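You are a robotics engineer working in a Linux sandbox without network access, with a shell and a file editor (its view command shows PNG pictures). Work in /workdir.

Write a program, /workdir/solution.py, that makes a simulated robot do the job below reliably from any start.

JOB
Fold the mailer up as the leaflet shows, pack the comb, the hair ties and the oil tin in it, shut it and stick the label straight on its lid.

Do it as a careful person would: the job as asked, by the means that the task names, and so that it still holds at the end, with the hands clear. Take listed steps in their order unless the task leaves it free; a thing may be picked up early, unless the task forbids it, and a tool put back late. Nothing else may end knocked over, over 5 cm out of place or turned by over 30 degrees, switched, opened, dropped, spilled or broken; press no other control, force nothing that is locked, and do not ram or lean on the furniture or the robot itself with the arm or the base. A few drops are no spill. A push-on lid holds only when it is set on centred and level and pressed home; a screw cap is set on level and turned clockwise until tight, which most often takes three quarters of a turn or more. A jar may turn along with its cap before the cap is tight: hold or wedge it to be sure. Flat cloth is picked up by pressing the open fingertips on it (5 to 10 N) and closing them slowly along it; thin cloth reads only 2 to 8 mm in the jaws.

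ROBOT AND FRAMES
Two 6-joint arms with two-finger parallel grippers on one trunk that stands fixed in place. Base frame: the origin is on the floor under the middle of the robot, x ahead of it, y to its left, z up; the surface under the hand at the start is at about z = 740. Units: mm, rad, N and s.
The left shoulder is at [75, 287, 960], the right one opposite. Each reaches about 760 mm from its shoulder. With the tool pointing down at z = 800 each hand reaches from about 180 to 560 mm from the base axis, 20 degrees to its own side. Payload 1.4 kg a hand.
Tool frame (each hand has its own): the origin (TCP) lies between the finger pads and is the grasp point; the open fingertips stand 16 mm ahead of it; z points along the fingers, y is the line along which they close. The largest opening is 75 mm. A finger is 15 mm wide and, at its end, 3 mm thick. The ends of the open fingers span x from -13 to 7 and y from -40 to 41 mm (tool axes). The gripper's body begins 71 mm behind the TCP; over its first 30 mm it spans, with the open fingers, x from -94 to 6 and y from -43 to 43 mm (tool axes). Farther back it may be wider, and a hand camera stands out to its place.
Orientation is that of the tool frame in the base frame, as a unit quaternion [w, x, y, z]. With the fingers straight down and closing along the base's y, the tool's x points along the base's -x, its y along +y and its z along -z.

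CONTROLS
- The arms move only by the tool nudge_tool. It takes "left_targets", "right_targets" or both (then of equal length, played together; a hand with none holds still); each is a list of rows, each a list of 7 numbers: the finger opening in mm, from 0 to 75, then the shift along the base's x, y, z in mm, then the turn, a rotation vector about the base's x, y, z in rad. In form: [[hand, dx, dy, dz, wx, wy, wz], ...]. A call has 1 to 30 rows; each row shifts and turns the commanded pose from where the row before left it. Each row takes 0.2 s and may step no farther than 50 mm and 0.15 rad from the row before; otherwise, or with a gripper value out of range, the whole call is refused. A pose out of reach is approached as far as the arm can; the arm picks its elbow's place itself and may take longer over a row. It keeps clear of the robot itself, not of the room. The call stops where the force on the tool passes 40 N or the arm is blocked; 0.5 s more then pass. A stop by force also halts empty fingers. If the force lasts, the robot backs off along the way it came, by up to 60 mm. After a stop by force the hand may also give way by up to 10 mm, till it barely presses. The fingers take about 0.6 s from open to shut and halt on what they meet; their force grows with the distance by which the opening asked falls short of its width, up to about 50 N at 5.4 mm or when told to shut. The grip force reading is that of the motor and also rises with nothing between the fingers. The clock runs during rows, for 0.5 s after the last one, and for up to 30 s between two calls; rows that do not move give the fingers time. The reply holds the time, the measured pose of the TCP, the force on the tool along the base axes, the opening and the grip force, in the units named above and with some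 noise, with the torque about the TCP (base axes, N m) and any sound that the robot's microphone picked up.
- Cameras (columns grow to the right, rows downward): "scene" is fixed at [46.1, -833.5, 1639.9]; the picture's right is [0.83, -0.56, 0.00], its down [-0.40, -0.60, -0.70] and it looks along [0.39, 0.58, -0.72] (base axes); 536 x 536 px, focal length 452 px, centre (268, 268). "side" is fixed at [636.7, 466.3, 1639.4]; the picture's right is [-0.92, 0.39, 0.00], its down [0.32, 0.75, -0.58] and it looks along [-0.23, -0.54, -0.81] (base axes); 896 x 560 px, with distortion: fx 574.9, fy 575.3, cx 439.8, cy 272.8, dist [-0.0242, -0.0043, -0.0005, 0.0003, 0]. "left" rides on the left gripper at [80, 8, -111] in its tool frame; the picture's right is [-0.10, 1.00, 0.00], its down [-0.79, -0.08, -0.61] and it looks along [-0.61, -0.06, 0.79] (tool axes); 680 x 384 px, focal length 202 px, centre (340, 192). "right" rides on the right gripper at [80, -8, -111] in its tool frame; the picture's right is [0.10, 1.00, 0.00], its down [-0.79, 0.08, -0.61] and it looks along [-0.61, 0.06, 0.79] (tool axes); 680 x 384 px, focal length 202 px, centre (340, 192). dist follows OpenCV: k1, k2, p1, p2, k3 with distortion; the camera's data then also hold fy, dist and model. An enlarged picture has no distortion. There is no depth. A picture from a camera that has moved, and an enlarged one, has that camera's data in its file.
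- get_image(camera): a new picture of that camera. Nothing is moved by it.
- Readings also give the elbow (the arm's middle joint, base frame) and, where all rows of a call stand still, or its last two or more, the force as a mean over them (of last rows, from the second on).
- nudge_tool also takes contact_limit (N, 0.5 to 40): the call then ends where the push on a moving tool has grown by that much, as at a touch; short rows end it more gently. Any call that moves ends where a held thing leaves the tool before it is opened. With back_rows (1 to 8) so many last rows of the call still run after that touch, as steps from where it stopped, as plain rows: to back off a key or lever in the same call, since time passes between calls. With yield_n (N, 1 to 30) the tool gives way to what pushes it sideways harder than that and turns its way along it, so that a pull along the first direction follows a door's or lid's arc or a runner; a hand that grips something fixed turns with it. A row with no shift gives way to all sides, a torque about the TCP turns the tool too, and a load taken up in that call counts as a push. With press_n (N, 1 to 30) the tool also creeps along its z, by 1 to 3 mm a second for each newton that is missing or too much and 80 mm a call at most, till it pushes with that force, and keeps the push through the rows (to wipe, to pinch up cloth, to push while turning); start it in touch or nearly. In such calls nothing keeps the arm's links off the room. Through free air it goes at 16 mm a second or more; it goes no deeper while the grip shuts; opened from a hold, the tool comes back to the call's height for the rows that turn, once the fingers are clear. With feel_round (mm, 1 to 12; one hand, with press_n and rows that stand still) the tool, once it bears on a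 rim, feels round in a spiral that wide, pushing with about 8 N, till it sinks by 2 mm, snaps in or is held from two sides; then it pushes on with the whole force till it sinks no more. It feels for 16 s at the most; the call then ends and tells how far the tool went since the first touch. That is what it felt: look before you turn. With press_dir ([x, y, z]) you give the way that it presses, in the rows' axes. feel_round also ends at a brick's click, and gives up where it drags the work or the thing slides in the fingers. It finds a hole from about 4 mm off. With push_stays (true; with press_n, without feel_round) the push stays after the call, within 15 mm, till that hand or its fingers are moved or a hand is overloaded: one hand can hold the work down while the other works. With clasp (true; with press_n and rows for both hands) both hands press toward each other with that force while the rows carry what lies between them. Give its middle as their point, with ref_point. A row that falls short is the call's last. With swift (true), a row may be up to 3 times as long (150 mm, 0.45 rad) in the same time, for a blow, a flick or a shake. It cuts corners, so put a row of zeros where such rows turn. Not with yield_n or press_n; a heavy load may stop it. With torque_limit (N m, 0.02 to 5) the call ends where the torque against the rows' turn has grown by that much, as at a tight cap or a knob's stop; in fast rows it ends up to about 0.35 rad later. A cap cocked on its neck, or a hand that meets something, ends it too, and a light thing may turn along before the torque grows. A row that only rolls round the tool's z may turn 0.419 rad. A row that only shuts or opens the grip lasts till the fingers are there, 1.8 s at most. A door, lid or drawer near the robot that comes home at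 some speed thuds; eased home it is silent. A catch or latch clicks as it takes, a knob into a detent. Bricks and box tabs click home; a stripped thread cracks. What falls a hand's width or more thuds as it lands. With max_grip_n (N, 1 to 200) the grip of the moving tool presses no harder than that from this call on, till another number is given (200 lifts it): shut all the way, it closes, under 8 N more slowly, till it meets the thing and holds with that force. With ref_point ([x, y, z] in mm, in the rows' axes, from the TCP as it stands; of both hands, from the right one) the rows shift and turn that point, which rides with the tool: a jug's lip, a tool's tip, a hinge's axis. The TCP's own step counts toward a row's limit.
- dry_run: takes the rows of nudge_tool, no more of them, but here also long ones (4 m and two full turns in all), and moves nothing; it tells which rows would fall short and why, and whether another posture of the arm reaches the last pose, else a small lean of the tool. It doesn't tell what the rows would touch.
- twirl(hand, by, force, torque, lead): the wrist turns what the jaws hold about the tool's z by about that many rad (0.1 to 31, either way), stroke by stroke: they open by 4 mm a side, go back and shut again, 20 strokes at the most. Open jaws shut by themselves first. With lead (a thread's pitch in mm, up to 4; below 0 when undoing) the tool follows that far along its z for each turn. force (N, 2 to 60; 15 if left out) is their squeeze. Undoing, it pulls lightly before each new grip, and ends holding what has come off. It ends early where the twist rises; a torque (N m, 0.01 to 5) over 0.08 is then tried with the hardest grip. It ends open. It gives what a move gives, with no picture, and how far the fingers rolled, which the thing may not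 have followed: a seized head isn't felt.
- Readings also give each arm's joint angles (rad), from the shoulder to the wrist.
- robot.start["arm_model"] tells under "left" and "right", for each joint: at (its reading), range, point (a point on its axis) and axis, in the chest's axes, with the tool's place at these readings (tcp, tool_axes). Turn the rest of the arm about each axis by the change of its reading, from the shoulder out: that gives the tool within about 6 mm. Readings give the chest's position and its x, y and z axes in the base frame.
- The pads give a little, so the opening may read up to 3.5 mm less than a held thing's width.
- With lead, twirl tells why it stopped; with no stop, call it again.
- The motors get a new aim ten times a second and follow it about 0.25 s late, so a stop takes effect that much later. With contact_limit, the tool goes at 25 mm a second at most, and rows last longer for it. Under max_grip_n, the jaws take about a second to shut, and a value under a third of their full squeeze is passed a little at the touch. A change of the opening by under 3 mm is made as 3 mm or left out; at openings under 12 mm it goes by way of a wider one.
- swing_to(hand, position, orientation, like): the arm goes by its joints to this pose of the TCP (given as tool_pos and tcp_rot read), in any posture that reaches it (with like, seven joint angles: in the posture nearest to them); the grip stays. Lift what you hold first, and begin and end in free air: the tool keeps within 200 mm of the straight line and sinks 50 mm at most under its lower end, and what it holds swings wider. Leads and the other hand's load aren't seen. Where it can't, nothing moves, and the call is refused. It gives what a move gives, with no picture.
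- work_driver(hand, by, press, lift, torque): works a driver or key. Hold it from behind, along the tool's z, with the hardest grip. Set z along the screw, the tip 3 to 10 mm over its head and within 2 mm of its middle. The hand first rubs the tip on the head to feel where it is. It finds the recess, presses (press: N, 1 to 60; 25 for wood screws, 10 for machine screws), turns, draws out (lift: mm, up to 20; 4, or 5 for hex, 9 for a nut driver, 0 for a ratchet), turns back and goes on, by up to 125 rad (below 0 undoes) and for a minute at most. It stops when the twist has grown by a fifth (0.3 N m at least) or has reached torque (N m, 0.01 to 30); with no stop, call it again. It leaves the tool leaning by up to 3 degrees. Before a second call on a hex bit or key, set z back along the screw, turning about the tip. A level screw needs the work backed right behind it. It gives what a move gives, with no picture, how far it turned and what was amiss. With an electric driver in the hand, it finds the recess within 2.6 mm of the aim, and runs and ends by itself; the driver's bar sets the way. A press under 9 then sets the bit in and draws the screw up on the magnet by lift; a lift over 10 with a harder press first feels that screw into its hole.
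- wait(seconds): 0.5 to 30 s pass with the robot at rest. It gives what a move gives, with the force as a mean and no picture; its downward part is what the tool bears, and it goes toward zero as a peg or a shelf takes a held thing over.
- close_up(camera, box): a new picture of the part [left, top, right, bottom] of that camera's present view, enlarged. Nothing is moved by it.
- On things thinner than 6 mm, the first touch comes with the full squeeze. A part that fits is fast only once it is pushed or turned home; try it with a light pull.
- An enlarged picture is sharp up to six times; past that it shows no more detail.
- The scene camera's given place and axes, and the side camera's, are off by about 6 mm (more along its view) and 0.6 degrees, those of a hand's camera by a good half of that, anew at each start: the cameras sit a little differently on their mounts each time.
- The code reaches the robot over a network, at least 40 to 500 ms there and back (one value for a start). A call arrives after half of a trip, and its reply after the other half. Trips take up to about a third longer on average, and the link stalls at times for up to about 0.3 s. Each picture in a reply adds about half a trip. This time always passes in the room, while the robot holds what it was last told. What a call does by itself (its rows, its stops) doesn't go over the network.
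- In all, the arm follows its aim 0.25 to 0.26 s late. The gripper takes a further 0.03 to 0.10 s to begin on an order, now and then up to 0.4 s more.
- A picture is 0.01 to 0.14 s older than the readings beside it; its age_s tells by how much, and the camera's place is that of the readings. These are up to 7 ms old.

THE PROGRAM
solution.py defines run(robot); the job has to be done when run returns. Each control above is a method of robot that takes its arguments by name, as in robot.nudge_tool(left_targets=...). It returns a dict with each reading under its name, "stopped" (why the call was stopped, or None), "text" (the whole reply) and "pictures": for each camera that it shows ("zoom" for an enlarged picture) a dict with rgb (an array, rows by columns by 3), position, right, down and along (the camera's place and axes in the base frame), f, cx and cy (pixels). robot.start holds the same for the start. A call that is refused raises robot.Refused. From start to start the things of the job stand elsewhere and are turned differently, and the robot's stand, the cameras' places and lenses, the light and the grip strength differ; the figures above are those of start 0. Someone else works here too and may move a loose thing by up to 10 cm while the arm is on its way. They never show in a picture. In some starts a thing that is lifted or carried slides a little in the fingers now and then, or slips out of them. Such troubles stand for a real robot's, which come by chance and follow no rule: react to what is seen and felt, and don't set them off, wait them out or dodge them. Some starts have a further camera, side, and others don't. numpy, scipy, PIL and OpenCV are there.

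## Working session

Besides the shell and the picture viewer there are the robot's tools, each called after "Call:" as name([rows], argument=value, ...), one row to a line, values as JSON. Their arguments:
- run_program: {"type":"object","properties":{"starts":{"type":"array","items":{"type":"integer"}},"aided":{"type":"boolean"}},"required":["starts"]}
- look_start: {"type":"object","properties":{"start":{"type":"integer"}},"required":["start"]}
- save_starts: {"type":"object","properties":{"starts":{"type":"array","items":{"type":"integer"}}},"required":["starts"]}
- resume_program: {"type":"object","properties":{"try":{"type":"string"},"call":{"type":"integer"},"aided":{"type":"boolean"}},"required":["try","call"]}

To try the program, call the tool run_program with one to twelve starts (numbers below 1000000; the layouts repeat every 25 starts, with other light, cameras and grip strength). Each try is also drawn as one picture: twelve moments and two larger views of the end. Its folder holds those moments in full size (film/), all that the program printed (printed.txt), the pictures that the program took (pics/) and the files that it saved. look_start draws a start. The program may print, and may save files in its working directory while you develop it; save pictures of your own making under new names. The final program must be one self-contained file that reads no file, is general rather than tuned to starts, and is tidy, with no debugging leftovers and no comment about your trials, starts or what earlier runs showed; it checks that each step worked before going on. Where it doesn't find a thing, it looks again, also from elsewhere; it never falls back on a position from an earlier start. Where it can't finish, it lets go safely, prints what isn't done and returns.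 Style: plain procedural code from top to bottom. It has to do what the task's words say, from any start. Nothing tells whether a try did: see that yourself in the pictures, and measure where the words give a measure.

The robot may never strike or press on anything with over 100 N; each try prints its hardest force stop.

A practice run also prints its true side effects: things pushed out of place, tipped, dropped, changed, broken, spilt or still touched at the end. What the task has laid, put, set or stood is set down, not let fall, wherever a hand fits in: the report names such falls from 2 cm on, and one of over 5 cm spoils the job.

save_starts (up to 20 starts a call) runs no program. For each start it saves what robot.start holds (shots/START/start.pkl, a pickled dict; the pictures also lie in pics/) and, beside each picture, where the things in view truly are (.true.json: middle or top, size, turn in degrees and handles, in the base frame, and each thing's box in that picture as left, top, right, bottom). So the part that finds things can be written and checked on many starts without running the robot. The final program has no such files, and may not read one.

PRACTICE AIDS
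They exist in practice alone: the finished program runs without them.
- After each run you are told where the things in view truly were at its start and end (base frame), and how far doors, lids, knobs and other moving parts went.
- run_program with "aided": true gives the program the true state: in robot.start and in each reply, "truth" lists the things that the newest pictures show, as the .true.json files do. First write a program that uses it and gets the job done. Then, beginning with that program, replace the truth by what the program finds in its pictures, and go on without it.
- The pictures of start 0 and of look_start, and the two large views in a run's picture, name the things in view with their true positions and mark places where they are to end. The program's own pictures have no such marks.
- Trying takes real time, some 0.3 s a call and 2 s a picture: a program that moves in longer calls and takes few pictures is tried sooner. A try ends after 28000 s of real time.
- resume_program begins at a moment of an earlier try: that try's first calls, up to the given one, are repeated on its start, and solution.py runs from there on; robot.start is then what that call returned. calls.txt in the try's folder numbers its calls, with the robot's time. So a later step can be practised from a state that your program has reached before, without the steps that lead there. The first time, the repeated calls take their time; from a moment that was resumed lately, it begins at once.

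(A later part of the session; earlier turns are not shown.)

```bash
cd /workdir && cat dev/mot.py
```

```text
HANDS=('left','right')
SIDE={'left':-1,'right':1}
OTHER={'left':'right','right':'left'}
TABLE=740.
TIP=A(0,0,16)
BIAS=np.radians([0.1,-0.1,-0.25,0.05,0.08,0.08])
PLAY=np.radians([0.14,0.07,0.05,0.05,0.12,0.05])
STIFF=A(80,80,80,10,10,10)*1000
ARM={}; S={}
def band(a,q):
    """Joint friction, as the angle by which each joint trails its command."""
    M,P,X=fk(a,q,True)
    mass=[(1,(P[1]+P[2])/2,1.5),(2,(P[2]+P[3])/2,1.0),(3,(P[3]+P[4])/2,0.45),(4,P[5],0.4),(5,(M@[-35,0,-100,1])[:3],0.7)]
    load=A([abs(sum(m*(X[j,1]*(p-P[j])[0]-X[j,0]*(p-P[j])[1]) for k,p,m in mass if k>=j)) for j in range(6)])*0.00981
    return np.radians(A(0.3,0.3,0.35,0.72,0.55,0.55)+A(0,0.11,0.11,0.22,0.1,0)*load)
def setup(robot):
    first={name:lens(p,cam_T(p)) for name,p in robot.start['pictures'].items()}
    S.update(robot=robot,r=robot.start,clicks=0,B=None,bends={},blocks=[],goods={},lenses=first,fixes={},slack={})
    for h in HANDS:
        a=ARM[h]=make_arm(robot.start,h); G=pose(robot.start,h)
        a.update(cmd=G,q=a['at'].copy(),qd=a['at'].copy(),lead=np.zeros(6),extra=np.zeros(6),w=75.,sent=75.,push=np.zeros(3),pivot=TIP,lost=False,cal=np.zeros(18),load=[])
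        a['cam']=np.linalg.inv(G)@cam_T(robot.start['pictures'][h])
def true_fk(h,q,cal=None):
    a=ARM[h]; c=a['cal'] if cal is None else cal; R=rot(np.radians(c[9:12])); o=a['pt'][0]
    return T(R,o-R@o+c[6:9])@fk(a,q+np.radians(c[:6]))
def true_ik(h,G,q):
    a=ARM[h]; c=a['cal']; R=rot(np.radians(c[9:12])); o=a['pt'][0]; dq=np.radians(c[:6])
    q,e=ik(a,np.linalg.inv(T(R,o-R@o+c[6:9]))@G,q+dq,dq)
    return q-dq,e
def mount(h,cal=None):
    c=ARM[h]['cal'] if cal is None else cal
    return ARM[h]['cam']@T(rot(np.radians(c[15:18])),c[12:15])
def here(h): return true_fk(h,ARM[h]['q'])
def aim(h): return true_fk(h,ARM[h]['qd'])
def pt(M,p): return np.asarray(p,float)@M[:3,:3].T+M[:3,3]
def mix(Ma,Mb,t,pivot=TIP):
    R=rot(rvec(Mb[:3,:3]@Ma[:3,:3].T)*t)@Ma[:3,:3]
    return T(R,pt(Ma,pivot)*(1-t)+pt(Mb,pivot)*t-R@pivot)
def gap(Ma,Mb): return np.linalg.norm(Ma[:3,3]-Mb[:3,3]),np.linalg.norm(rvec(Mb[:3,:3]@Ma[:3,:3].T))
def take(r):
    S['r']=r
    for h in HANDS: ARM[h]['q']=A(r[h+'_joint angles'])[J]
    S['clicks']+=sum(line.count('click') for line in r['text'].splitlines() if line.startswith('heard'))
    note(r)
def hold(seconds): take(S['robot'].wait(seconds=seconds))
def width(h): return S['r'][h+'_width']
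def insist(holds,trouble):
    if not holds: raise RuntimeError(trouble)
def state(h): a=ARM[h]; return a['qd'],a['w'],a['push'],a['pivot']
def rows_to(states):
    """Rows that take the hands to these states (joints, opening, push, its point), allowing for friction and load."""
    steps={}
    for h,(q,w,push,pivot) in states.items():
        a=ARM[h]; b=band(a,q)
        a['extra']*=np.exp(-np.abs(q-a['qd'])/0.03)
        a.update(lead=np.clip(a['lead']+8*(q-a['qd'])/b,-1,1),qd=q,push=push,pivot=pivot)
        if abs(w-a['sent'])>=3 or w==a['w']: a['sent']=w
        M,P,X=fk(a,q,True); give=np.cross(X,pt(M,pivot)-P)@push/STIFF
        G=fk(a,np.clip(q+a['lead']*b+BIAS+a['extra']+give,a['lo']+0.012,a['hi']-0.012))
        steps[h]=np.r_[G[:3,3]-a['cmd'][:3,3],rvec(G[:3,:3]@a['cmd'][:3,:3].T)]; a.update(cmd=G,w=w)
    k=int(max(max(np.linalg.norm(s[:3])/49,np.linalg.norm(s[3:])/0.147) for s in steps.values()))+1
    return [{h:[float(ARM[h]['sent']),*map(float,s/k)] for h,s in steps.items()}]*k
def play(tracks,rest=2,**limits):
    """Plays the hands' tracks of states. After a jolt has stopped them, it takes them up again, twice at most."""
    count=max(map(len,tracks.values()))+rest; i=jolts=0; rows=[]
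    while i<count or rows:
        while i<count and len(rows)<30:
            rows+=[(i,row) for row in rows_to({h:t[min(i,len(t)-1)] for h,t in tracks.items()})]; i+=1
        sent,rows=rows[:30],rows[30:]
        r=S['robot'].nudge_tool(**{h+'_targets':[row[h] for _,row in sent] for h in tracks},**limits); take(r)
        short=re.search(r'out of reach[^\n]*?row (\d+)',r['text'])
        if not r['stopped'] and not short: continue
        found=short or re.search(r'row (\d+)',r['stopped']); k=min(int(found[1]),len(sent)) if found else len(sent)
        idle={h:[state(h)] for h in HANDS if h not in tracks}
        for h in HANDS if r['stopped'] else tracks:
            a=ARM[h]; G=pose(r,h)
            if not r['stopped']:
                G=a['cmd'].copy(); a['lost']=True
                for _,row in reversed(sent[k:]+rows): G=T(rot(row[h][4:]).T@G[:3,:3],G[:3,3]-row[h][1:4])
            a.update(cmd=G,qd=a['q'].copy(),lead=np.zeros(6),extra=np.zeros(6),push=np.zeros(3))
        jolts+=1
        if jolts>2 or 'contact_limit' in limits: return False
        i=sent[k-1][0]; rows=[]
        if r['stopped']: tracks={**tracks,**idle}
        else: i=min(i+1,count-1)
        for t in (0.25,0.5,0.75) if r['stopped'] else ():
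            now={h:v[min(i,len(v)-1)] for h,v in tracks.items()}
            rows+=[(i,row) for row in rows_to({h:(ARM[h]['q']+(q-ARM[h]['q'])*t,w,push*t,pivot) for h,(q,w,push,pivot) in now.items()})]
    return True
def way(G,w=None,push=(0,0,0),pivot=TIP):
    """A waypoint: tool pose, opening, force to bear with, and the tool point that travels straight."""
    return dict(G=G,w=w,push=A(push),pivot=A(pivot))
def move(speed=30,rest=2,limits={},**paths):
    """Moves the hands through their waypoints, at so many mm a row."""
    paths={h:[way(aim(h),ARM[h]['w'],ARM[h]['push'])]+(p if isinstance(p,list) else [p]) for h,p in paths.items()}
    tracks={h:[] for h in paths}; count=max(map(len,paths.values()))
    for p in paths.values(): p+=[p[-1]]*(count-len(p))
    for i in range(count-1):
        n=1
        for p in paths.values():
            a,b=p[i],p[i+1]; b=p[i+1]=dict(b,w=a['w'] if b['w'] is None else b['w'])
            far=np.linalg.norm(pt(a['G'],b['pivot'])-pt(b['G'],b['pivot']))
            n=max(n,int(np.ceil(max(far/speed,gap(a['G'],b['G'])[1]/min(0.12,speed*0.008),np.linalg.norm(a['push']-b['push'])/4))))
        for h,p in paths.items():
            a,b=p[i],p[i+1]
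            for t in np.arange(1,n+1)/n:
                q,e=true_ik(h,mix(a['G'],b['G'],t,b['pivot']),tracks[h][-1][0] if tracks[h] else ARM[h]['qd'])
                tracks[h].append((q,a['w']+(b['w']-a['w'])*t,a['push']+(b['push']-a['push'])*t,b['pivot']))
            if e>2: say('IK short',h,e,b['G'][:3,3],np.degrees(q)) #dbg
            insist(e<20,f'the {h} hand cannot reach its work')
    return play(tracks,rest,**limits)
def solve(h,G):
    """Joint angles for a pose, elbow up, and what is left of the miss."""
    best=None
    for seed in [ARM[h]['qd']]+[A(0.7,0.7,1.3,0.8,1.57,roll) for roll in (0.7,-1.5,1.9)]:
        q,e=true_ik(h,G,seed)
        if best is None or e<best[1]: best=q,e
        if e<1: break
    return best
def resync(h):
    """After a row has fallen short, puts the commanded pose back where it is reckoned to be."""
    a=ARM[h]
    if not a['lost']: return
    G=fk(a,a['q']); x,y,z,w=Rot.from_matrix(G[:3,:3]).as_quat()
    try: take(S['robot'].swing_to(hand=h,position=G[:3,3].tolist(),orientation=[w,x,y,z],like=list(S['r'][h+'_joint angles'])))
    except S['robot'].Refused: return
    a.update(cmd=G,qd=a['q'].copy(),lead=np.zeros(6),extra=np.zeros(6),lost=False)
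def spheres(h,Q,w):
    """Balls (middle, radius) that cover hand and arm, for each row of joint angles."""
    M,P,X=fk(ARM[h],Q+np.radians(ARM[h]['cal'][:6]),True)
    parts=[(x,s*y,z,r) for s in (1,-1) for x,y,z,r in ((0,w/2,13,5),(-6,w/2+2,-2,11),(-16,w/2+4,-24,21),(-20,20,-66,28),(-68,20,-66,28))]
    parts=A(parts+[(-44,0,z,32) for z in (-105,-135,-165)]+[(20,0,-115,8),(50,0,-115,8),(82,-8*SIDE[h],-116,22)]+ARM[h]['load'])
    C=np.einsum('nij,kj->kni',M[:,:3,:3],parts[:,:3])+M[:,:3,3]
    motor=X[4]*np.sign(((P[4]-C[12])*X[4]).sum(-1,keepdims=True))
    links=[C[12]+motor*45,C[12]+motor*62]+[P[2]+(P[3]-P[2])*k for k in np.linspace(0,1,7)]
    return np.concatenate([C,A(links)]).transpose(1,0,2),np.r_[parts[:,3],[34]*len(links)]
def arm_balls():
    """Balls (x, y, z, radius) that roughly fill both arms as they stand."""
    balls=[]
    for h in HANDS:
        q=ARM[h]['q']; middles,radii=spheres(h,q[None],ARM[h]['w']); P=fk(ARM[h],q,True)[1]
        balls+=[*np.c_[middles[0],radii*0.9],*((*p,34) for p in np.linspace(P[1],P[2],8))]
    return balls
PLATFORM=np.eye(4),(-500,-900,0),(157,900,845)
def distance(C,blocks):
    """How far points are from these blocks (frame, low corner, high corner)."""
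    local=[((C-M[:3,3])@M[:3,:3],lo,hi) for M,lo,hi in blocks]
    return np.min([np.linalg.norm(L-np.clip(L,lo,hi),axis=-1) for L,lo,hi in local],0)
def room(h,Q,w):
    """How far the arm stays from the mailer, the table, the robot and the feeder, for each row of joint angles."""
    C,r=spheres(h,Q,w); o=OTHER[h]; D,s=spheres(o,ARM[o]['q'][None],ARM[o]['w'])
    card=[] if S['B'] is None else [(M,(*p[3].min(0),0),(*p[3].max(0),3)) for M,p in zip(panel_frames(S['B'],S['bends']),PANELS.values())]
    d=np.min([distance(C,[PLATFORM])-18,distance(C,[PLATFORM]+card+S['blocks']),C[...,2]-TABLE-15],0)
    return (np.minimum(d,(np.linalg.norm(C[:,:,None]-D[0],axis=-1)-s).min(-1)-10)-r).min(1)
def reachable(h,*waypoints):
    """Whether the arm gets to these waypoints with its joints off their stops, clear of the platform and the feeder."""
    a=ARM[h]
    for wp in waypoints:
        outward=unit((wp['G'][:3,3]-a['pt'][0])*(1,1,0)); q,e=solve(h,wp['G'])
        if e>1 or np.minimum(q-a['lo'],a['hi']-q).min()<0.07 or true_ik(h,T(None,outward*12)@wp['G'],q)[1]>1: return False
        C,r=spheres(h,q[None],wp['w'] or 0)
        if (np.minimum(distance(C,[PLATFORM])-18,distance(C,[PLATFORM]+S['blocks']))-r)[0,10:].min()<10: return False
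    return True
def joint_line(points):
    steps=[int(np.ceil((np.abs(b-a)/A(.08,.08,.1,.13,.13,.14)).max()))+1 for a,b in zip(points,points[1:])]
    return np.vstack([np.linspace(a,b,n+1)[1:] for a,b,n in zip(points,points[1:],steps)])
def route(h,q1,w):
    """Joint angles that lead to q1 round all that stands in the way."""
    a=ARM[h]; q0=a['qd']; ends=room(h,A([q0,q1]),w); luck=np.random.default_rng(0)
    def cost(via):
        Q=joint_line([q0,*via,q1]); gone=np.cumsum(np.abs(np.diff(np.vstack([q0,Q]),axis=0))@A(1,1,1,.6,.6,.3))
        wanted=np.minimum(np.minimum(ends[0]+45*gone,ends[1]+45*(gone[-1]-gone))-3,30)
        return np.maximum(wanted-room(h,Q,w),0).max(),gone[-1]
    via=np.linspace(q0,q1,4)[1:3]; best=cost(via)
    for i in range(700 if best[0] else 0):
        trial=np.clip(via+luck.normal(size=(2,6))*luck.choice([.04,.12,.3])*(luck.random((2,6))<.5),a['lo']+.12,a['hi']-.12); c=cost(trial)
        if c[0]+3*c[1]<best[0]+3*best[1]: via,best=trial,c
        if i>300 and best[0]<1: break
    if i_dbg(best): say('route',h,A(best),ends) #dbg
    return joint_line([q0,*via,q1])
def i_dbg(b): return b[0]>3 #dbg
def swing(rest=1,**goals):
    """Takes each hand in turn to a waypoint in free air."""
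    for h,goal in goals.items():
        resync(h); q,e=solve(h,goal['G']); a=ARM[h]; w=a['w'] if goal['w'] is None else goal['w']
        if e>2: say('IK short',h,e,goal['G'][:3,3],np.degrees(q)) #dbg
        insist(e<20,f'the {h} hand cannot reach its work')
        if np.abs(q-a['q']).max()<0.03 and abs(w-a['w'])<3: continue
        play({h:[(q,w,np.zeros(3),TIP) for q in route(h,q,max(w,a['w']))]},rest)
        a['lost']|=bool(gap(here(h),aim(h))[0]>8)
        if a['lost']:
            say('RESYNC',gap(here(h),aim(h))[0]) #dbg
            resync(h); move(**{h:goal})
def grip(h,w,force=200,rest=4):
    a=ARM[h]; play({h:[(a['qd'],w,a['push'],a['pivot'])]},rest,max_grip_n=force)
    return width(h)
def trim(*hands,tol=1.2,tries=3):
    """Works off what friction has left between the hands and their aims."""
    for _ in range(tries):
        off=[h for h in hands if gap(here(h),aim(h))[0]>tol]
        if not off: return
        for h in off:
            a=ARM[h]; e=a['qd']-a['q']; big=np.abs(e)>np.radians([0.08,0.1,0.1,0.2,0.25,0.4])
            a['extra']=np.where(big,np.where(e*a['lead']>0,a['extra']+0.8*e,0),a['extra']); a['lead']=np.where(big,np.sign(e),a['lead'])
        play({h:[state(h)] for h in off},2)
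def tool(z,x):
    z=unit(z); x=unit(A(x)-z*(z@A(x))); return A([x,np.cross(z,x),z]).T
def lean(azimuth,tilt):
    """The direction that points to this azimuth, so many degrees off straight down."""
    a,t=np.radians([azimuth,tilt]); return A(np.cos(a)*np.sin(t),np.sin(a)*np.sin(t),-np.cos(t))
def toward(azimuth): return lean(azimuth,90)
def hand(F,p,z,x,w=0,finger=None,push=(0,0,0)):
    """A waypoint in frame F, which may be mirrored: fingertips at p, pointing along z, camera toward x.
    With finger, the fingertip that lies toward that direction goes to p."""
    R=tool(F[:3,:3]@A(z),F[:3,:3]@A(x)); pivot=TIP
    if finger is not None: pivot=A(0,np.sign(R[:,1]@F[:3,:3]@A(finger))*w/2,16)
    return way(T(R,pt(F,p)-R@pivot),w,F[:3,:3]@A(push),pivot)
def shifted(wp,by,**changes): return dict(wp,G=T(None,by)@wp['G'],**{'push':np.zeros(3),**changes})
def rise(by,speed,*hands): move(speed,0,**{h:way(T(None,(0,0,by))@aim(h)) for h in hands})
def lift_off(*hands,by=70): rise(4,8,*hands); rise(by,20,*hands)
WORLD=T(None,(0,0,TABLE))
def mirror(B,s): return B@np.diag([s,1,1,1.])
def station(x,y,yaw): return T(Rz(yaw),(x,y,TABLE))
def between(B0,B1,t): return mix(B0,B1,np.clip(t,0,1),np.zeros(3))
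def offset(F0,F1):
    """How far apart two frames on the table are, in mm and degrees."""
    return np.linalg.norm(F1[:2,3]-F0[:2,3]),abs(heading(F0[:3,:3].T@F1[:3,0]))
REST={'left':way(T(Rz(-20)@DOWN,(300,330,960))),'right':way(T(Rz(20)@DOWN,(280,-300,960)))}
def withdraw(*hands): swing(**{h:REST[h] for h in hands})
```

```bash
cd /workdir && cat dev/j2.py
```

```text
CREASE=0.021
def against(B,name,bends,p,angle,z,x,rest=0):
    """The waypoint that holds a panel at this angle against its crease, with the fingertips on its outer face at p."""
    _,at,out,outline=PANELS[name]; F=panel_frame(name,{**bends,name:angle}); length=np.ptp(outline@A(out[1],-out[0]))
    force=CREASE*length*np.clip(angle-rest,0,0.4*angle+8.4)/((A(p)-at)@out)
    return hand(B,pt(F,(*p,-2.5)),z,x,push=F[:3,2]*force)
def along(plan,angle):
    """A plan's other columns, at this value of its first."""
    plan=A(plan); return [np.interp(angle,plan[:,0],column) for column in plan.T[1:]]
def anchor(h,p,z,x,w,force):
    """Pins the blank to the table with one hand."""
    swing(**{h:hand(S['B'],(*p,83),z,x,w)}); g=hand(look(),(*p,3),z,x,w)
    move(15,0,**{h:shifted(g,(0,0,7))}); move(3,1,**{h:[g,dict(g,push=A(0,0,-force))]}); rep('anchor',h)
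def lever_front():
    """One finger bears on the base, the other takes the front wall's edge by friction, and the hand rolls about the first."""
    h='left'
    def at(roll,w=75,push=17): return hand(S['B'],(0,min(-48,w-114),3),lean(-90,roll),toward(180),w,(0,1,0),(0,0,-push))
    swing(2,left=shifted(at(-5),(0,0,60))); look(); g=at(-5,75,0)
    move(12,2,left=[shifted(g,(0,0,40)),shifted(g,(0,0,11))]); trim(h); move(3,0,left=[g,at(-5)])
    move(3,2,left=[at(-5,w) for w in (72,69,66,63,60)]); rp('shut',h)
    move(1,1,left=[at(-3,60),at(-2.5,57),at(3,57)]); rp('slow',h)
    move(5,1,left=[at(16,57),at(18,54),at(34,54),at(36,51),at(46,51)]); rp('rolled',h); hold(7)
    grip(h,60,200,0); move(8,0,left=[way(mix(aim(h),g['G'],0.15,g['pivot']),60,pivot=g['pivot']),shifted(g,(0,0,70),w=75)])
def push_front(rest):
    """Gets a fingertip under the lifted front wall and pushes it upright."""
    anchor('left',(50,40),lean(-50,30),toward(180),0,18); B=look(); low=np.clip(48*np.sin(np.radians(rest))-2,8,20); edge=-59-65*np.cos(np.radians(rest))
    def free(y,z,x=78): return hand(B,(x,y,z),lean(85,30),toward(-5))
    def push(a,rest=rest): return against(B,'front',{},(78,-116),a,lean(85,30+a/9),toward(-5),rest)
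    swing(right=free(edge-13,70)); move(10,1,right=[free(edge-13,low),free(edge+1,low)]); rep('under','right')
    move(6,1,right=[push(a) for a in np.linspace(rest+6,102,8)]); rep('pushed','right'); hold(4)
    move(10,0,right=[push(a,60) for a in (80,60,45)]+[free(-125,35),free(-125,100,85)]); lift_off('left'); withdraw('right')
def overbend_front(rest,top):
    """Pinches the front wall and bends it well over, so that it springs back upright."""
    h='left'; B1,B2=bench(340,70,-42),bench(365,50,-55); rest+=4
    def pinch(B,a,w=0,r=40,down=0): return dict(hand(B@panel_frame('front',{'front':a}),(25,-59-r,1.5),(0,1,0),(-1,0,0),w),push=A(0,0,-down))
    swing(2,left=pinch(S['B'],rest,50,105)); B=look(); move(10,2,left=[pinch(B,rest,50,90),pinch(B,rest,50)]); rep('round',h)
    if grip(h,0,200,3)>1.2:
        move(8,1,left=[pinch(between(B,B1,1.6*t),a,down=max(0,a-90)/12) for t in np.linspace(.2,1,5) for a in [rest+t*(135-rest)]]); rep('135',h)
        move(5,2,left=pinch(B1,top,down=9)); rep('top',h); hold(8); rep('held',h); say('hand angle',np.degrees(np.arccos((B1[:3,:3].T@here(h)[:3,2])[1])))
        move(8,2,left=[pinch(B1,135,down=3),pinch(B1,115,down=1),pinch(B1,92),pinch(B2,90)]); S['B']=B=B2; rest=90
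        S['bends'].update({('front ear',s):-14 for s in (1,-1)})
    grip(h,40,200,1); move(15,0,left=pinch(B,rest,40,110)); rep('off',h)
def raise_front():
    """Stands the front wall up."""
    angle,top=0,152
    for _ in range(15):
        if angle<15: slide(bench(375,50,-50)); withdraw('right'); lever_front(); angle=bend('front',18,10,'right')
        elif angle<42: push_front(angle); angle=bend('front',48,14,'right')
        elif angle<85 and top<158: overbend_front(angle,top); angle=bend('front',80,12,'right'); top+=3*(angle>75)
        else: break
    insist(angle>82,'the front wall will not stand')
def on_wall(F,w=0,down=0,up=0):
    """The grip on the front wall, near the end that is away from the work."""
    return shifted(hand(F@T(None,(0,-59,0))@T(Rx(2)),(-58,0,42),lean(0,22),toward(180),w),(0,0,up),push=A(0,0,-down))
def take_wall(h):
    """Takes hold of the mailer by its front wall."""
    for _ in range(4):
        swing(2,**{h:on_wall(mirror(S['B'],-SIDE[h]),44,up=60)}); F=mirror(look(),-SIDE[h])
        move(12,2,**{h:[on_wall(F,44,up=45),on_wall(F,44)]})
        if 1.2<grip(h,0,200,2)<6: return rep('wall',h)
        leave_wall(h); look(free=(h,),reach=15)
    raise RuntimeError('the front wall cannot be gripped')
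def leave_wall(h):
    move(8,0,**{h:way(aim(h))}); grip(h,36,200,1); move(15,0,**{h:way(aim(h)@T(None,(0,0,-50)))})
def drag(h,B1,down=0):
    """Draws the mailer by its front wall to a place, and holds it down there."""
    B=S['B']; move(12,3,**{h:[on_wall(mirror(between(B,B1,t),-SIDE[h]),up=5) for t in (0,0.25,0.5,0.75,1)]}); S['B']=B1
    move(4,2,**{h:[on_wall(mirror(B1,-SIDE[h]),down=force) for force in (0,down)]})
    rep('dragged',h)
def bring(h,B1,down=0):
    """Takes the front wall in this hand and draws the mailer to a place."""
    withdraw(OTHER[h]); take_wall(h); drag(h,B1,down)
def tipped(F,angle,edge): return F@T(None,(-edge,0,0))@T(Ry(-angle))@T(None,(edge,0,0))
def pull_back(rest):
    """Tips the blank so that the lid's left wing comes off the table, and pulls the back wall up by that wing."""
    h='left'; bring('right',bench(354,55,-52)); F=mirror(look(free=('left',)),-1); U=tipped(F,8,150); held=mirror(bench(354,55,-52),-1)
    def pinch(wall,wing,twist,w=0,out=0): return hand(F@panel_frame(('wing',1),{'back':wall,('wing',1):wing}),(120+out,193,1.5),Rz(twist)@A(-1,0,0),Rz(twist)@A(0,-1,0),w)
    def pull(wall,wing,twist,rest=0):
        g=pinch(wall,wing,twist); M=F@panel_frame('back',{'back':wall})
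        return dict(g,push=M[:3,2]*np.clip((wall-rest)*0.06,0,2.6),pivot=pt(np.linalg.inv(g['G'])@M,(120,124,1.5)))
    move(8,1,right=on_wall(tipped(held,8,150))); rep('tipped','right')
    g=hand(U@panel_frame('back',{'back':rest}),(122,193,4),lean(180,73),toward(-90),40); away=F[:3,0]
    swing(left=shifted(g,away*50+(0,0,60))); move(12,2,left=[shifted(g,away*45+(0,0,8)),g]); rep('round',h)
    if not 1.2<grip(h,0,15,3)<6:
        grip(h,40,200,1); move(12,1,left=shifted(g,away*55+(0,0,10))); move(8,1,right=on_wall(held)); return leave_wall('right')
    move(8,1,right=on_wall(held),left=pinch(max(8,rest),22,0)); rep('down',h); leave_wall('right')
    S['bends'].update({'back':max(8,rest),('wing',-1):22}); anchor('right',(-58,20),lean(152,36),toward(-5),0,22); F=mirror(look(),-1)
    move(8,1,left=[pull(*k) for k in ((30,16,0),(45,10,7),(60,5,15),(75,0,22),(92,-2,28)) if k[0]>rest]); hold(6); rep('raised',h)
    move(8,1,left=[pull(70,2,20,50),pull(50,6,10,50)]); grip(h,30,200,1); move(10,1,left=pinch(50,6,10,30,60)); rep('let go',h)
    lift_off('right',by=90); S['bends']['wing',-1]=9
BEHIND=((45,-47,66,.45),(60,-48,64,.3),(75,-50,60,.1),(90,-50,55,0),(110,-45,45,0),(130,-45,35,0),(150,-45,25,0))
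def overbend_back(sink):
    """Pins the blank, gets a fingertip behind the back wall and presses that well over, until the tip has sunk so far."""
    h='left'; anchor('right',(199,-8),lean(0,0),toward(-90),58,25); B=look()
    def free(p,az,tilt,dip=0): return hand(B,p,lean(az,tilt),toward(az-90)-(0,0,dip))
    def push(a,rest=44,down=0):
        az,tilt,dip=along(BEHIND,a); g=against(B,'back',{},(20,116),a,lean(az,tilt),toward(az-90)-(0,0,dip),rest)
        return dict(g,push=g['push']-A(0,0,down+np.interp(a,(60,90,120),(0,1.2,0))))
    swing(left=free((-190,150,60),-10,65))
    move(10,1,left=[free((-170,140,24),-10,62),free((-110,130,24),-25,62,.2),free((-50,118,28),-38,65,.45),free((20,104,32),-47,66,.45)]); rep('under',h)
    move(6,1,left=[push(a,down=max(0,a-110)/12) for a in (*range(50,140,10),139)]); rep('pushed',h)
    move(6,2,left=push(143,down=12)); rep('press',h); level=pt(here(h),TIP)[2]
    for down in np.arange(14,22,0.7):
        move(6,2,left=push(143,down=down))
        if level-pt(here(h),TIP)[2]>sink: break
    rep('press %d'%down,h); move(6,1,left=push(148,down=5)); hold(12); rep('held',h)
    move(10,1,left=[push(a,88) for a in (135,120,100,85,70)]); move(15,0,left=free((-150,140,60),-25,60)); rise(120,30,h); lift_off('right'); rep('done',h)
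    S['bends'].update({('back ear',s):-12 for s in (1,-1)})
def raise_back():
    """Stands the back wall up, with the lid on it."""
    angle,sink=0,5.3
    for _ in range(6):
        if angle<35: pull_back(angle); angle=bend('back',35,15,'right')
        elif angle<80:
            if offset(S['B'],bench(354,55,-52))[0]>25: bring('right',bench(354,55,-52)); leave_wall('right')
            overbend_back(sink); angle=bend('back',78,14,'right'); sink+=1
        else: break
    insist(angle>76,'the back wall will not stand'); look({(end+' ear',s):(-10,6) for end in ('front','back') for s in (1,-1)})
EARS={('back','right'):((358,150,-105),42,22,((-22,192,64,-60),(5,192,64,-63),(25,190,63,-70),(45,187,62,-70),(65,180,62,-60),(85,170,62,-45),(105,160,56,-30),(125,150,50,-30),(145,140,50,-42))),
      ('back','left'):((375,-70,-75),42,22,((-22,190,62,-48),(5,190,62,-48),(25,182,57,-48),(45,172,52,-46),(65,162,50,-45),(85,160,50,-32),(105,160,50,-30),(125,150,50,-30),(145,150,55,-30)))}
FRONT_EAR=40,34,((-30,160,40,-15),(10,162,42,-13),(45,170,45,-7),(80,180,45,0),(115,185,45,4),(150,190,42,7))
ROLL_AT={'right':(378,130,-90),'left':(385,-65,-88)}
EARS.update({('front',h):(ROLL_AT[h],*FRONT_EAR) for h in HANDS})
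def slant(az,tilt,roll):
    """Pointing direction and camera side: at no roll the camera hangs under the hand."""
    z=lean(az,tilt); return z,rot(z*np.radians(roll))@lean(az,tilt-90)
def sweep_ear(h,end,top):
    """Pushes an ear round with a fingertip, well past square, while the other hand holds the mailer."""
    _,r,u,plan=EARS[end,h]; F=mirror(S['B'],SIDE[h]); back=end=='back'; walls={'front':88,'back':np.clip(S['bends']['back'],82,88)}
    def tip(a,rest=0,out=0,up=0):
        g=against(F,(end+' ear',1),walls,(95+r+out,(59+u)*(1 if back else -1)),a,*slant(*along(plan,a)),rest)
        return shifted(g,(0,0,up*back),push=g['push'])
    first=min(plan[0][0],S['bends'][end+' ear',SIDE[h]]-12)
    swing(**{h:tip(first-6,out=28)}); move(12,1,**{h:tip(first)}); rep('at',h)
    move(7,1,**{h:[tip(a,up=np.interp(a,(-10,40,90,130),(0,6,4,-3))) for a in np.linspace(10,top,12)]}); hold(7); rep('held',h)
    move(7,1,**{h:[tip(a,88,up=up) for a,up in ((130,-8),(110,-13),(92,-13))]})
    move(10,0,**{h:[tip(72,88,up=-8),shifted(tip(72,88),F[:3,0]*25+(0,0,10))]}); rep('off',h)
def fold_ears(h):
    """Folds in the two ears on this hand's side; the other hand is left holding the front wall."""
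    withdraw(h); take_wall(OTHER[h])
    for end in ('back','front'):
        name=end+' ear',SIDE[h]; drag(OTHER[h],bench(*EARS[end,h][0]),14); look(free=(h,))
        for top in (142,147,152):
            sweep_ear(h,end,top); S['bends'][name]=88; withdraw(h)
            if bend(name,70,28,h)>80: break
        insist(S['bends'][name]>75,f'the {h} {end} ear will not stay in')
def clear_wing(h):
    """Pushes a wing that leans forward back in line with the lid."""
    F=mirror(S['B'],SIDE[h])
    def tip(y,x=135): return hand(F,(x,y,138),lean(125,55),toward(-60))
    swing(**{h:tip(20,150)}); move(8,2,**{h:[tip(45),tip(76)]}); hold(5); move(8,1,**{h:[tip(45),tip(30,160)]}); S['bends']['wing',SIDE[h]]=0
CURL=((8,8,50,12),(20,25,50,12),(35,45,42,12),(50,60,25,25),(65,70,5,60),(78,85,0,75),(86,105,0,75),(88,122,0,66))
def side_bends(s,outer,top,inner): return {('outer',s):outer,('top',s):top,('inner',s):inner}
def curl_side(h):
    """Tips the mailer, gets a finger under the side's far end and rolls it up and over the ears."""
    o=OTHER[h]; F=mirror(S['B'],SIDE[h]); R=Rx(27); held=mirror(bench(*ROLL_AT[h]),SIDE[h])
    def finger(outer,over,tilt,w):
        M=panel_frame(('inner',1),side_bends(1,outer,over/2,over/2))
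        return hand(F,pt(M,(218,-26,-2)),R@lean(180,tilt),R@toward(-90),w,(-1,0,1),M[:3,2]*min(2.5,over/50))
    g=finger(*CURL[0]); swing(**{h:shifted(g,F[:3,0]*40+(0,0,45))}); move(8,1,**{o:on_wall(tipped(held,8.5,100))}); rep('tipped',o)
    move(12,2,**{h:[shifted(g,F[:3,0]*30),g]}); rep('under',h)
    move(8,1,**{o:on_wall(held,down=12)}); rep('down',h); F=mirror(look({n:(a,5) for n,a in side_bends(SIDE[h],8,1,1).items()}),SIDE[h])
    move(6,1,**{h:[finger(*k) for k in CURL[1:]]}); rep('curled',h); S['bends'].update(side_bends(SIDE[h],88,65,65))
def curl_again(h):
    """Rolls a side that has sprung open back over the ears: the outer finger raises it, then the inner one comes down on it."""
    F=mirror(S['B'],SIDE[h]); first=S['bends']['outer',SIDE[h]]-8
    def finger(outer,tilt,w,out=0):
        M=panel_frame(('outer',1),{('outer',1):outer})
        return hand(F,pt(M,(152,-20,-2-out)),Rx(24)@lean(180,tilt),Rx(24)@toward(-90),w,(1,0,0),M[:3,2]*1.5*(out==0))
    swing(**{h:shifted(finger(first,40,75,8),(0,0,50))}); move(8,1,**{h:finger(first,40,75,8)}); rp('at',h)
    move(5,1,**{h:[finger(*k) for k in ((first+8,40,75),(72,36,75),(88,32,70),(89,15,58),(89,0,48))]}); rp('again',h)
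    S['bends'].update(side_bends(SIDE[h],88,65,65))
def right_wall(h):
    """Pinches the folded back ear and draws the back wall upright by it."""
    F=mirror(S['B'],SIDE[h]); sag=np.clip(S['bends']['back'],74,86)
    def pinch(wall,w,up=0,down=0):
        R=Rx(wall-54); p=pt(panel_frame(('back ear',1),{'back':wall,('back ear',1):90}),(135,91,1.5))
        return hand(F,p+R@A(0,0,up),R@lean(0,0),R@toward(-90),w,push=(0,0,-down))
    swing(**{h:pinch(sag,40,60)}); move(8,2,**{h:pinch(sag,40)}); rp('round',h)
    if 1.2<grip(h,0,200,2)<6: rp('got',h); move(4,2,**{h:[pinch(90,0),pinch(92,0,down=4)]}); rp('righted',h); hold(3); move(4,1,**{h:pinch(90,0)})
    grip(h,30,200,1); rp('open',h); move(10,0,**{h:pinch(90,30,60)}); rp('off',h)
def lock_side(h):
    """Shuts the hand on the rolled side while it slides down it, which takes the tabs to their slots, and draws them in."""
    F=mirror(look(),SIDE[h]); home=S['clicks']+2
    def astride(w,z,down=0,out=0): return hand(F,(100+out,-20,z),Rx(24)@lean(0,0),Rx(24)@toward(-90),w,(1,0,0),(0,0,-down))
    move(5,1,**{h:astride(45,48)}); rp('a',h)
    move(3,2,**{h:[astride(34,38,3),astride(29,18,3)]}); rp('b',h)
    move(2,3,**{h:[astride(24,13,4),astride(15,11,4),dict(astride(10,11,4),w=0)]}); rp('squeezed',h)
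    move(4,2,**{h:[astride(11,14),astride(11,38)]}); rp('up',h); move(3,3,**{h:dict(astride(10,38),w=7.7)})
    for z,down in ((32,8),(28,14),(24,18),(20,20)):
        if S['clicks']>=home or pt(here(h),TIP)[2]<TABLE+12: break
        move(2,1,**{h:dict(astride(10,z,down),w=7.7)})
    rp('slid %d'%down,h); move(3,1,**{h:way(here(h),7.7)})
    move(6,2,**{h:[astride(24,24,out=7),astride(70,30,out=40)]}); rise(65,15,h); rp('risen',h)
def press_side(h,y):
    """Presses on the side's top until its tabs click home."""
    F=mirror(S['B'],SIDE[h])
    def top(z,force=0): return hand(F,(91,y,z),Rx(18)@lean(180,35),toward(-70),push=(0,0,-force))
    move(15,0,**{h:top(95)}); move(8,2,**{h:top(76)}); move(3,2,**{h:[top(70,1),top(68,17)]}); rep('pressed',h); hold(2)
    move(8,1,**{h:[top(70),top(110)]})
def roll_side(h):
    """Rolls one side over its ears and locks it, while the other hand holds the front wall."""
    s=SIDE[h]; home=S['clicks']+2; sprung={('outer',s):(70,16),('top',s):(55,16),('inner',s):(75,14)}
    if S['bends']['back']<87: right_wall(h); bend('back',85,4)
    if S['bends'].get(('wing',s),0)>3: clear_wing(h); look()
    for attempt in range(3):
        if attempt: look(sprung); curl_again(h)
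        else: curl_side(h)
        lock_side(h)
        if S['clicks']>=home: S['bends'].update(side_bends(s,90,90,90)); look()
        else: look(sprung)
        for y in (-20,5,-28) if S['bends']['outer',s]>80 else ():
            press_side(h,y)
            if S['clicks']>=home: break
        if S['clicks']>=home: break
    insist(S['clicks']>=home,f'the {h} side does not lock'); S['bends'].update({'back':90,**side_bends(s,90,90,90)})
    leave_wall(OTHER[h]); withdraw(h); insist(bend(('outer',s),85,12,h)>82,f'the {h} side does not stay locked')
def fold_sides():
    for h in ('right','left'): fold_ears(h); roll_side(h)
```

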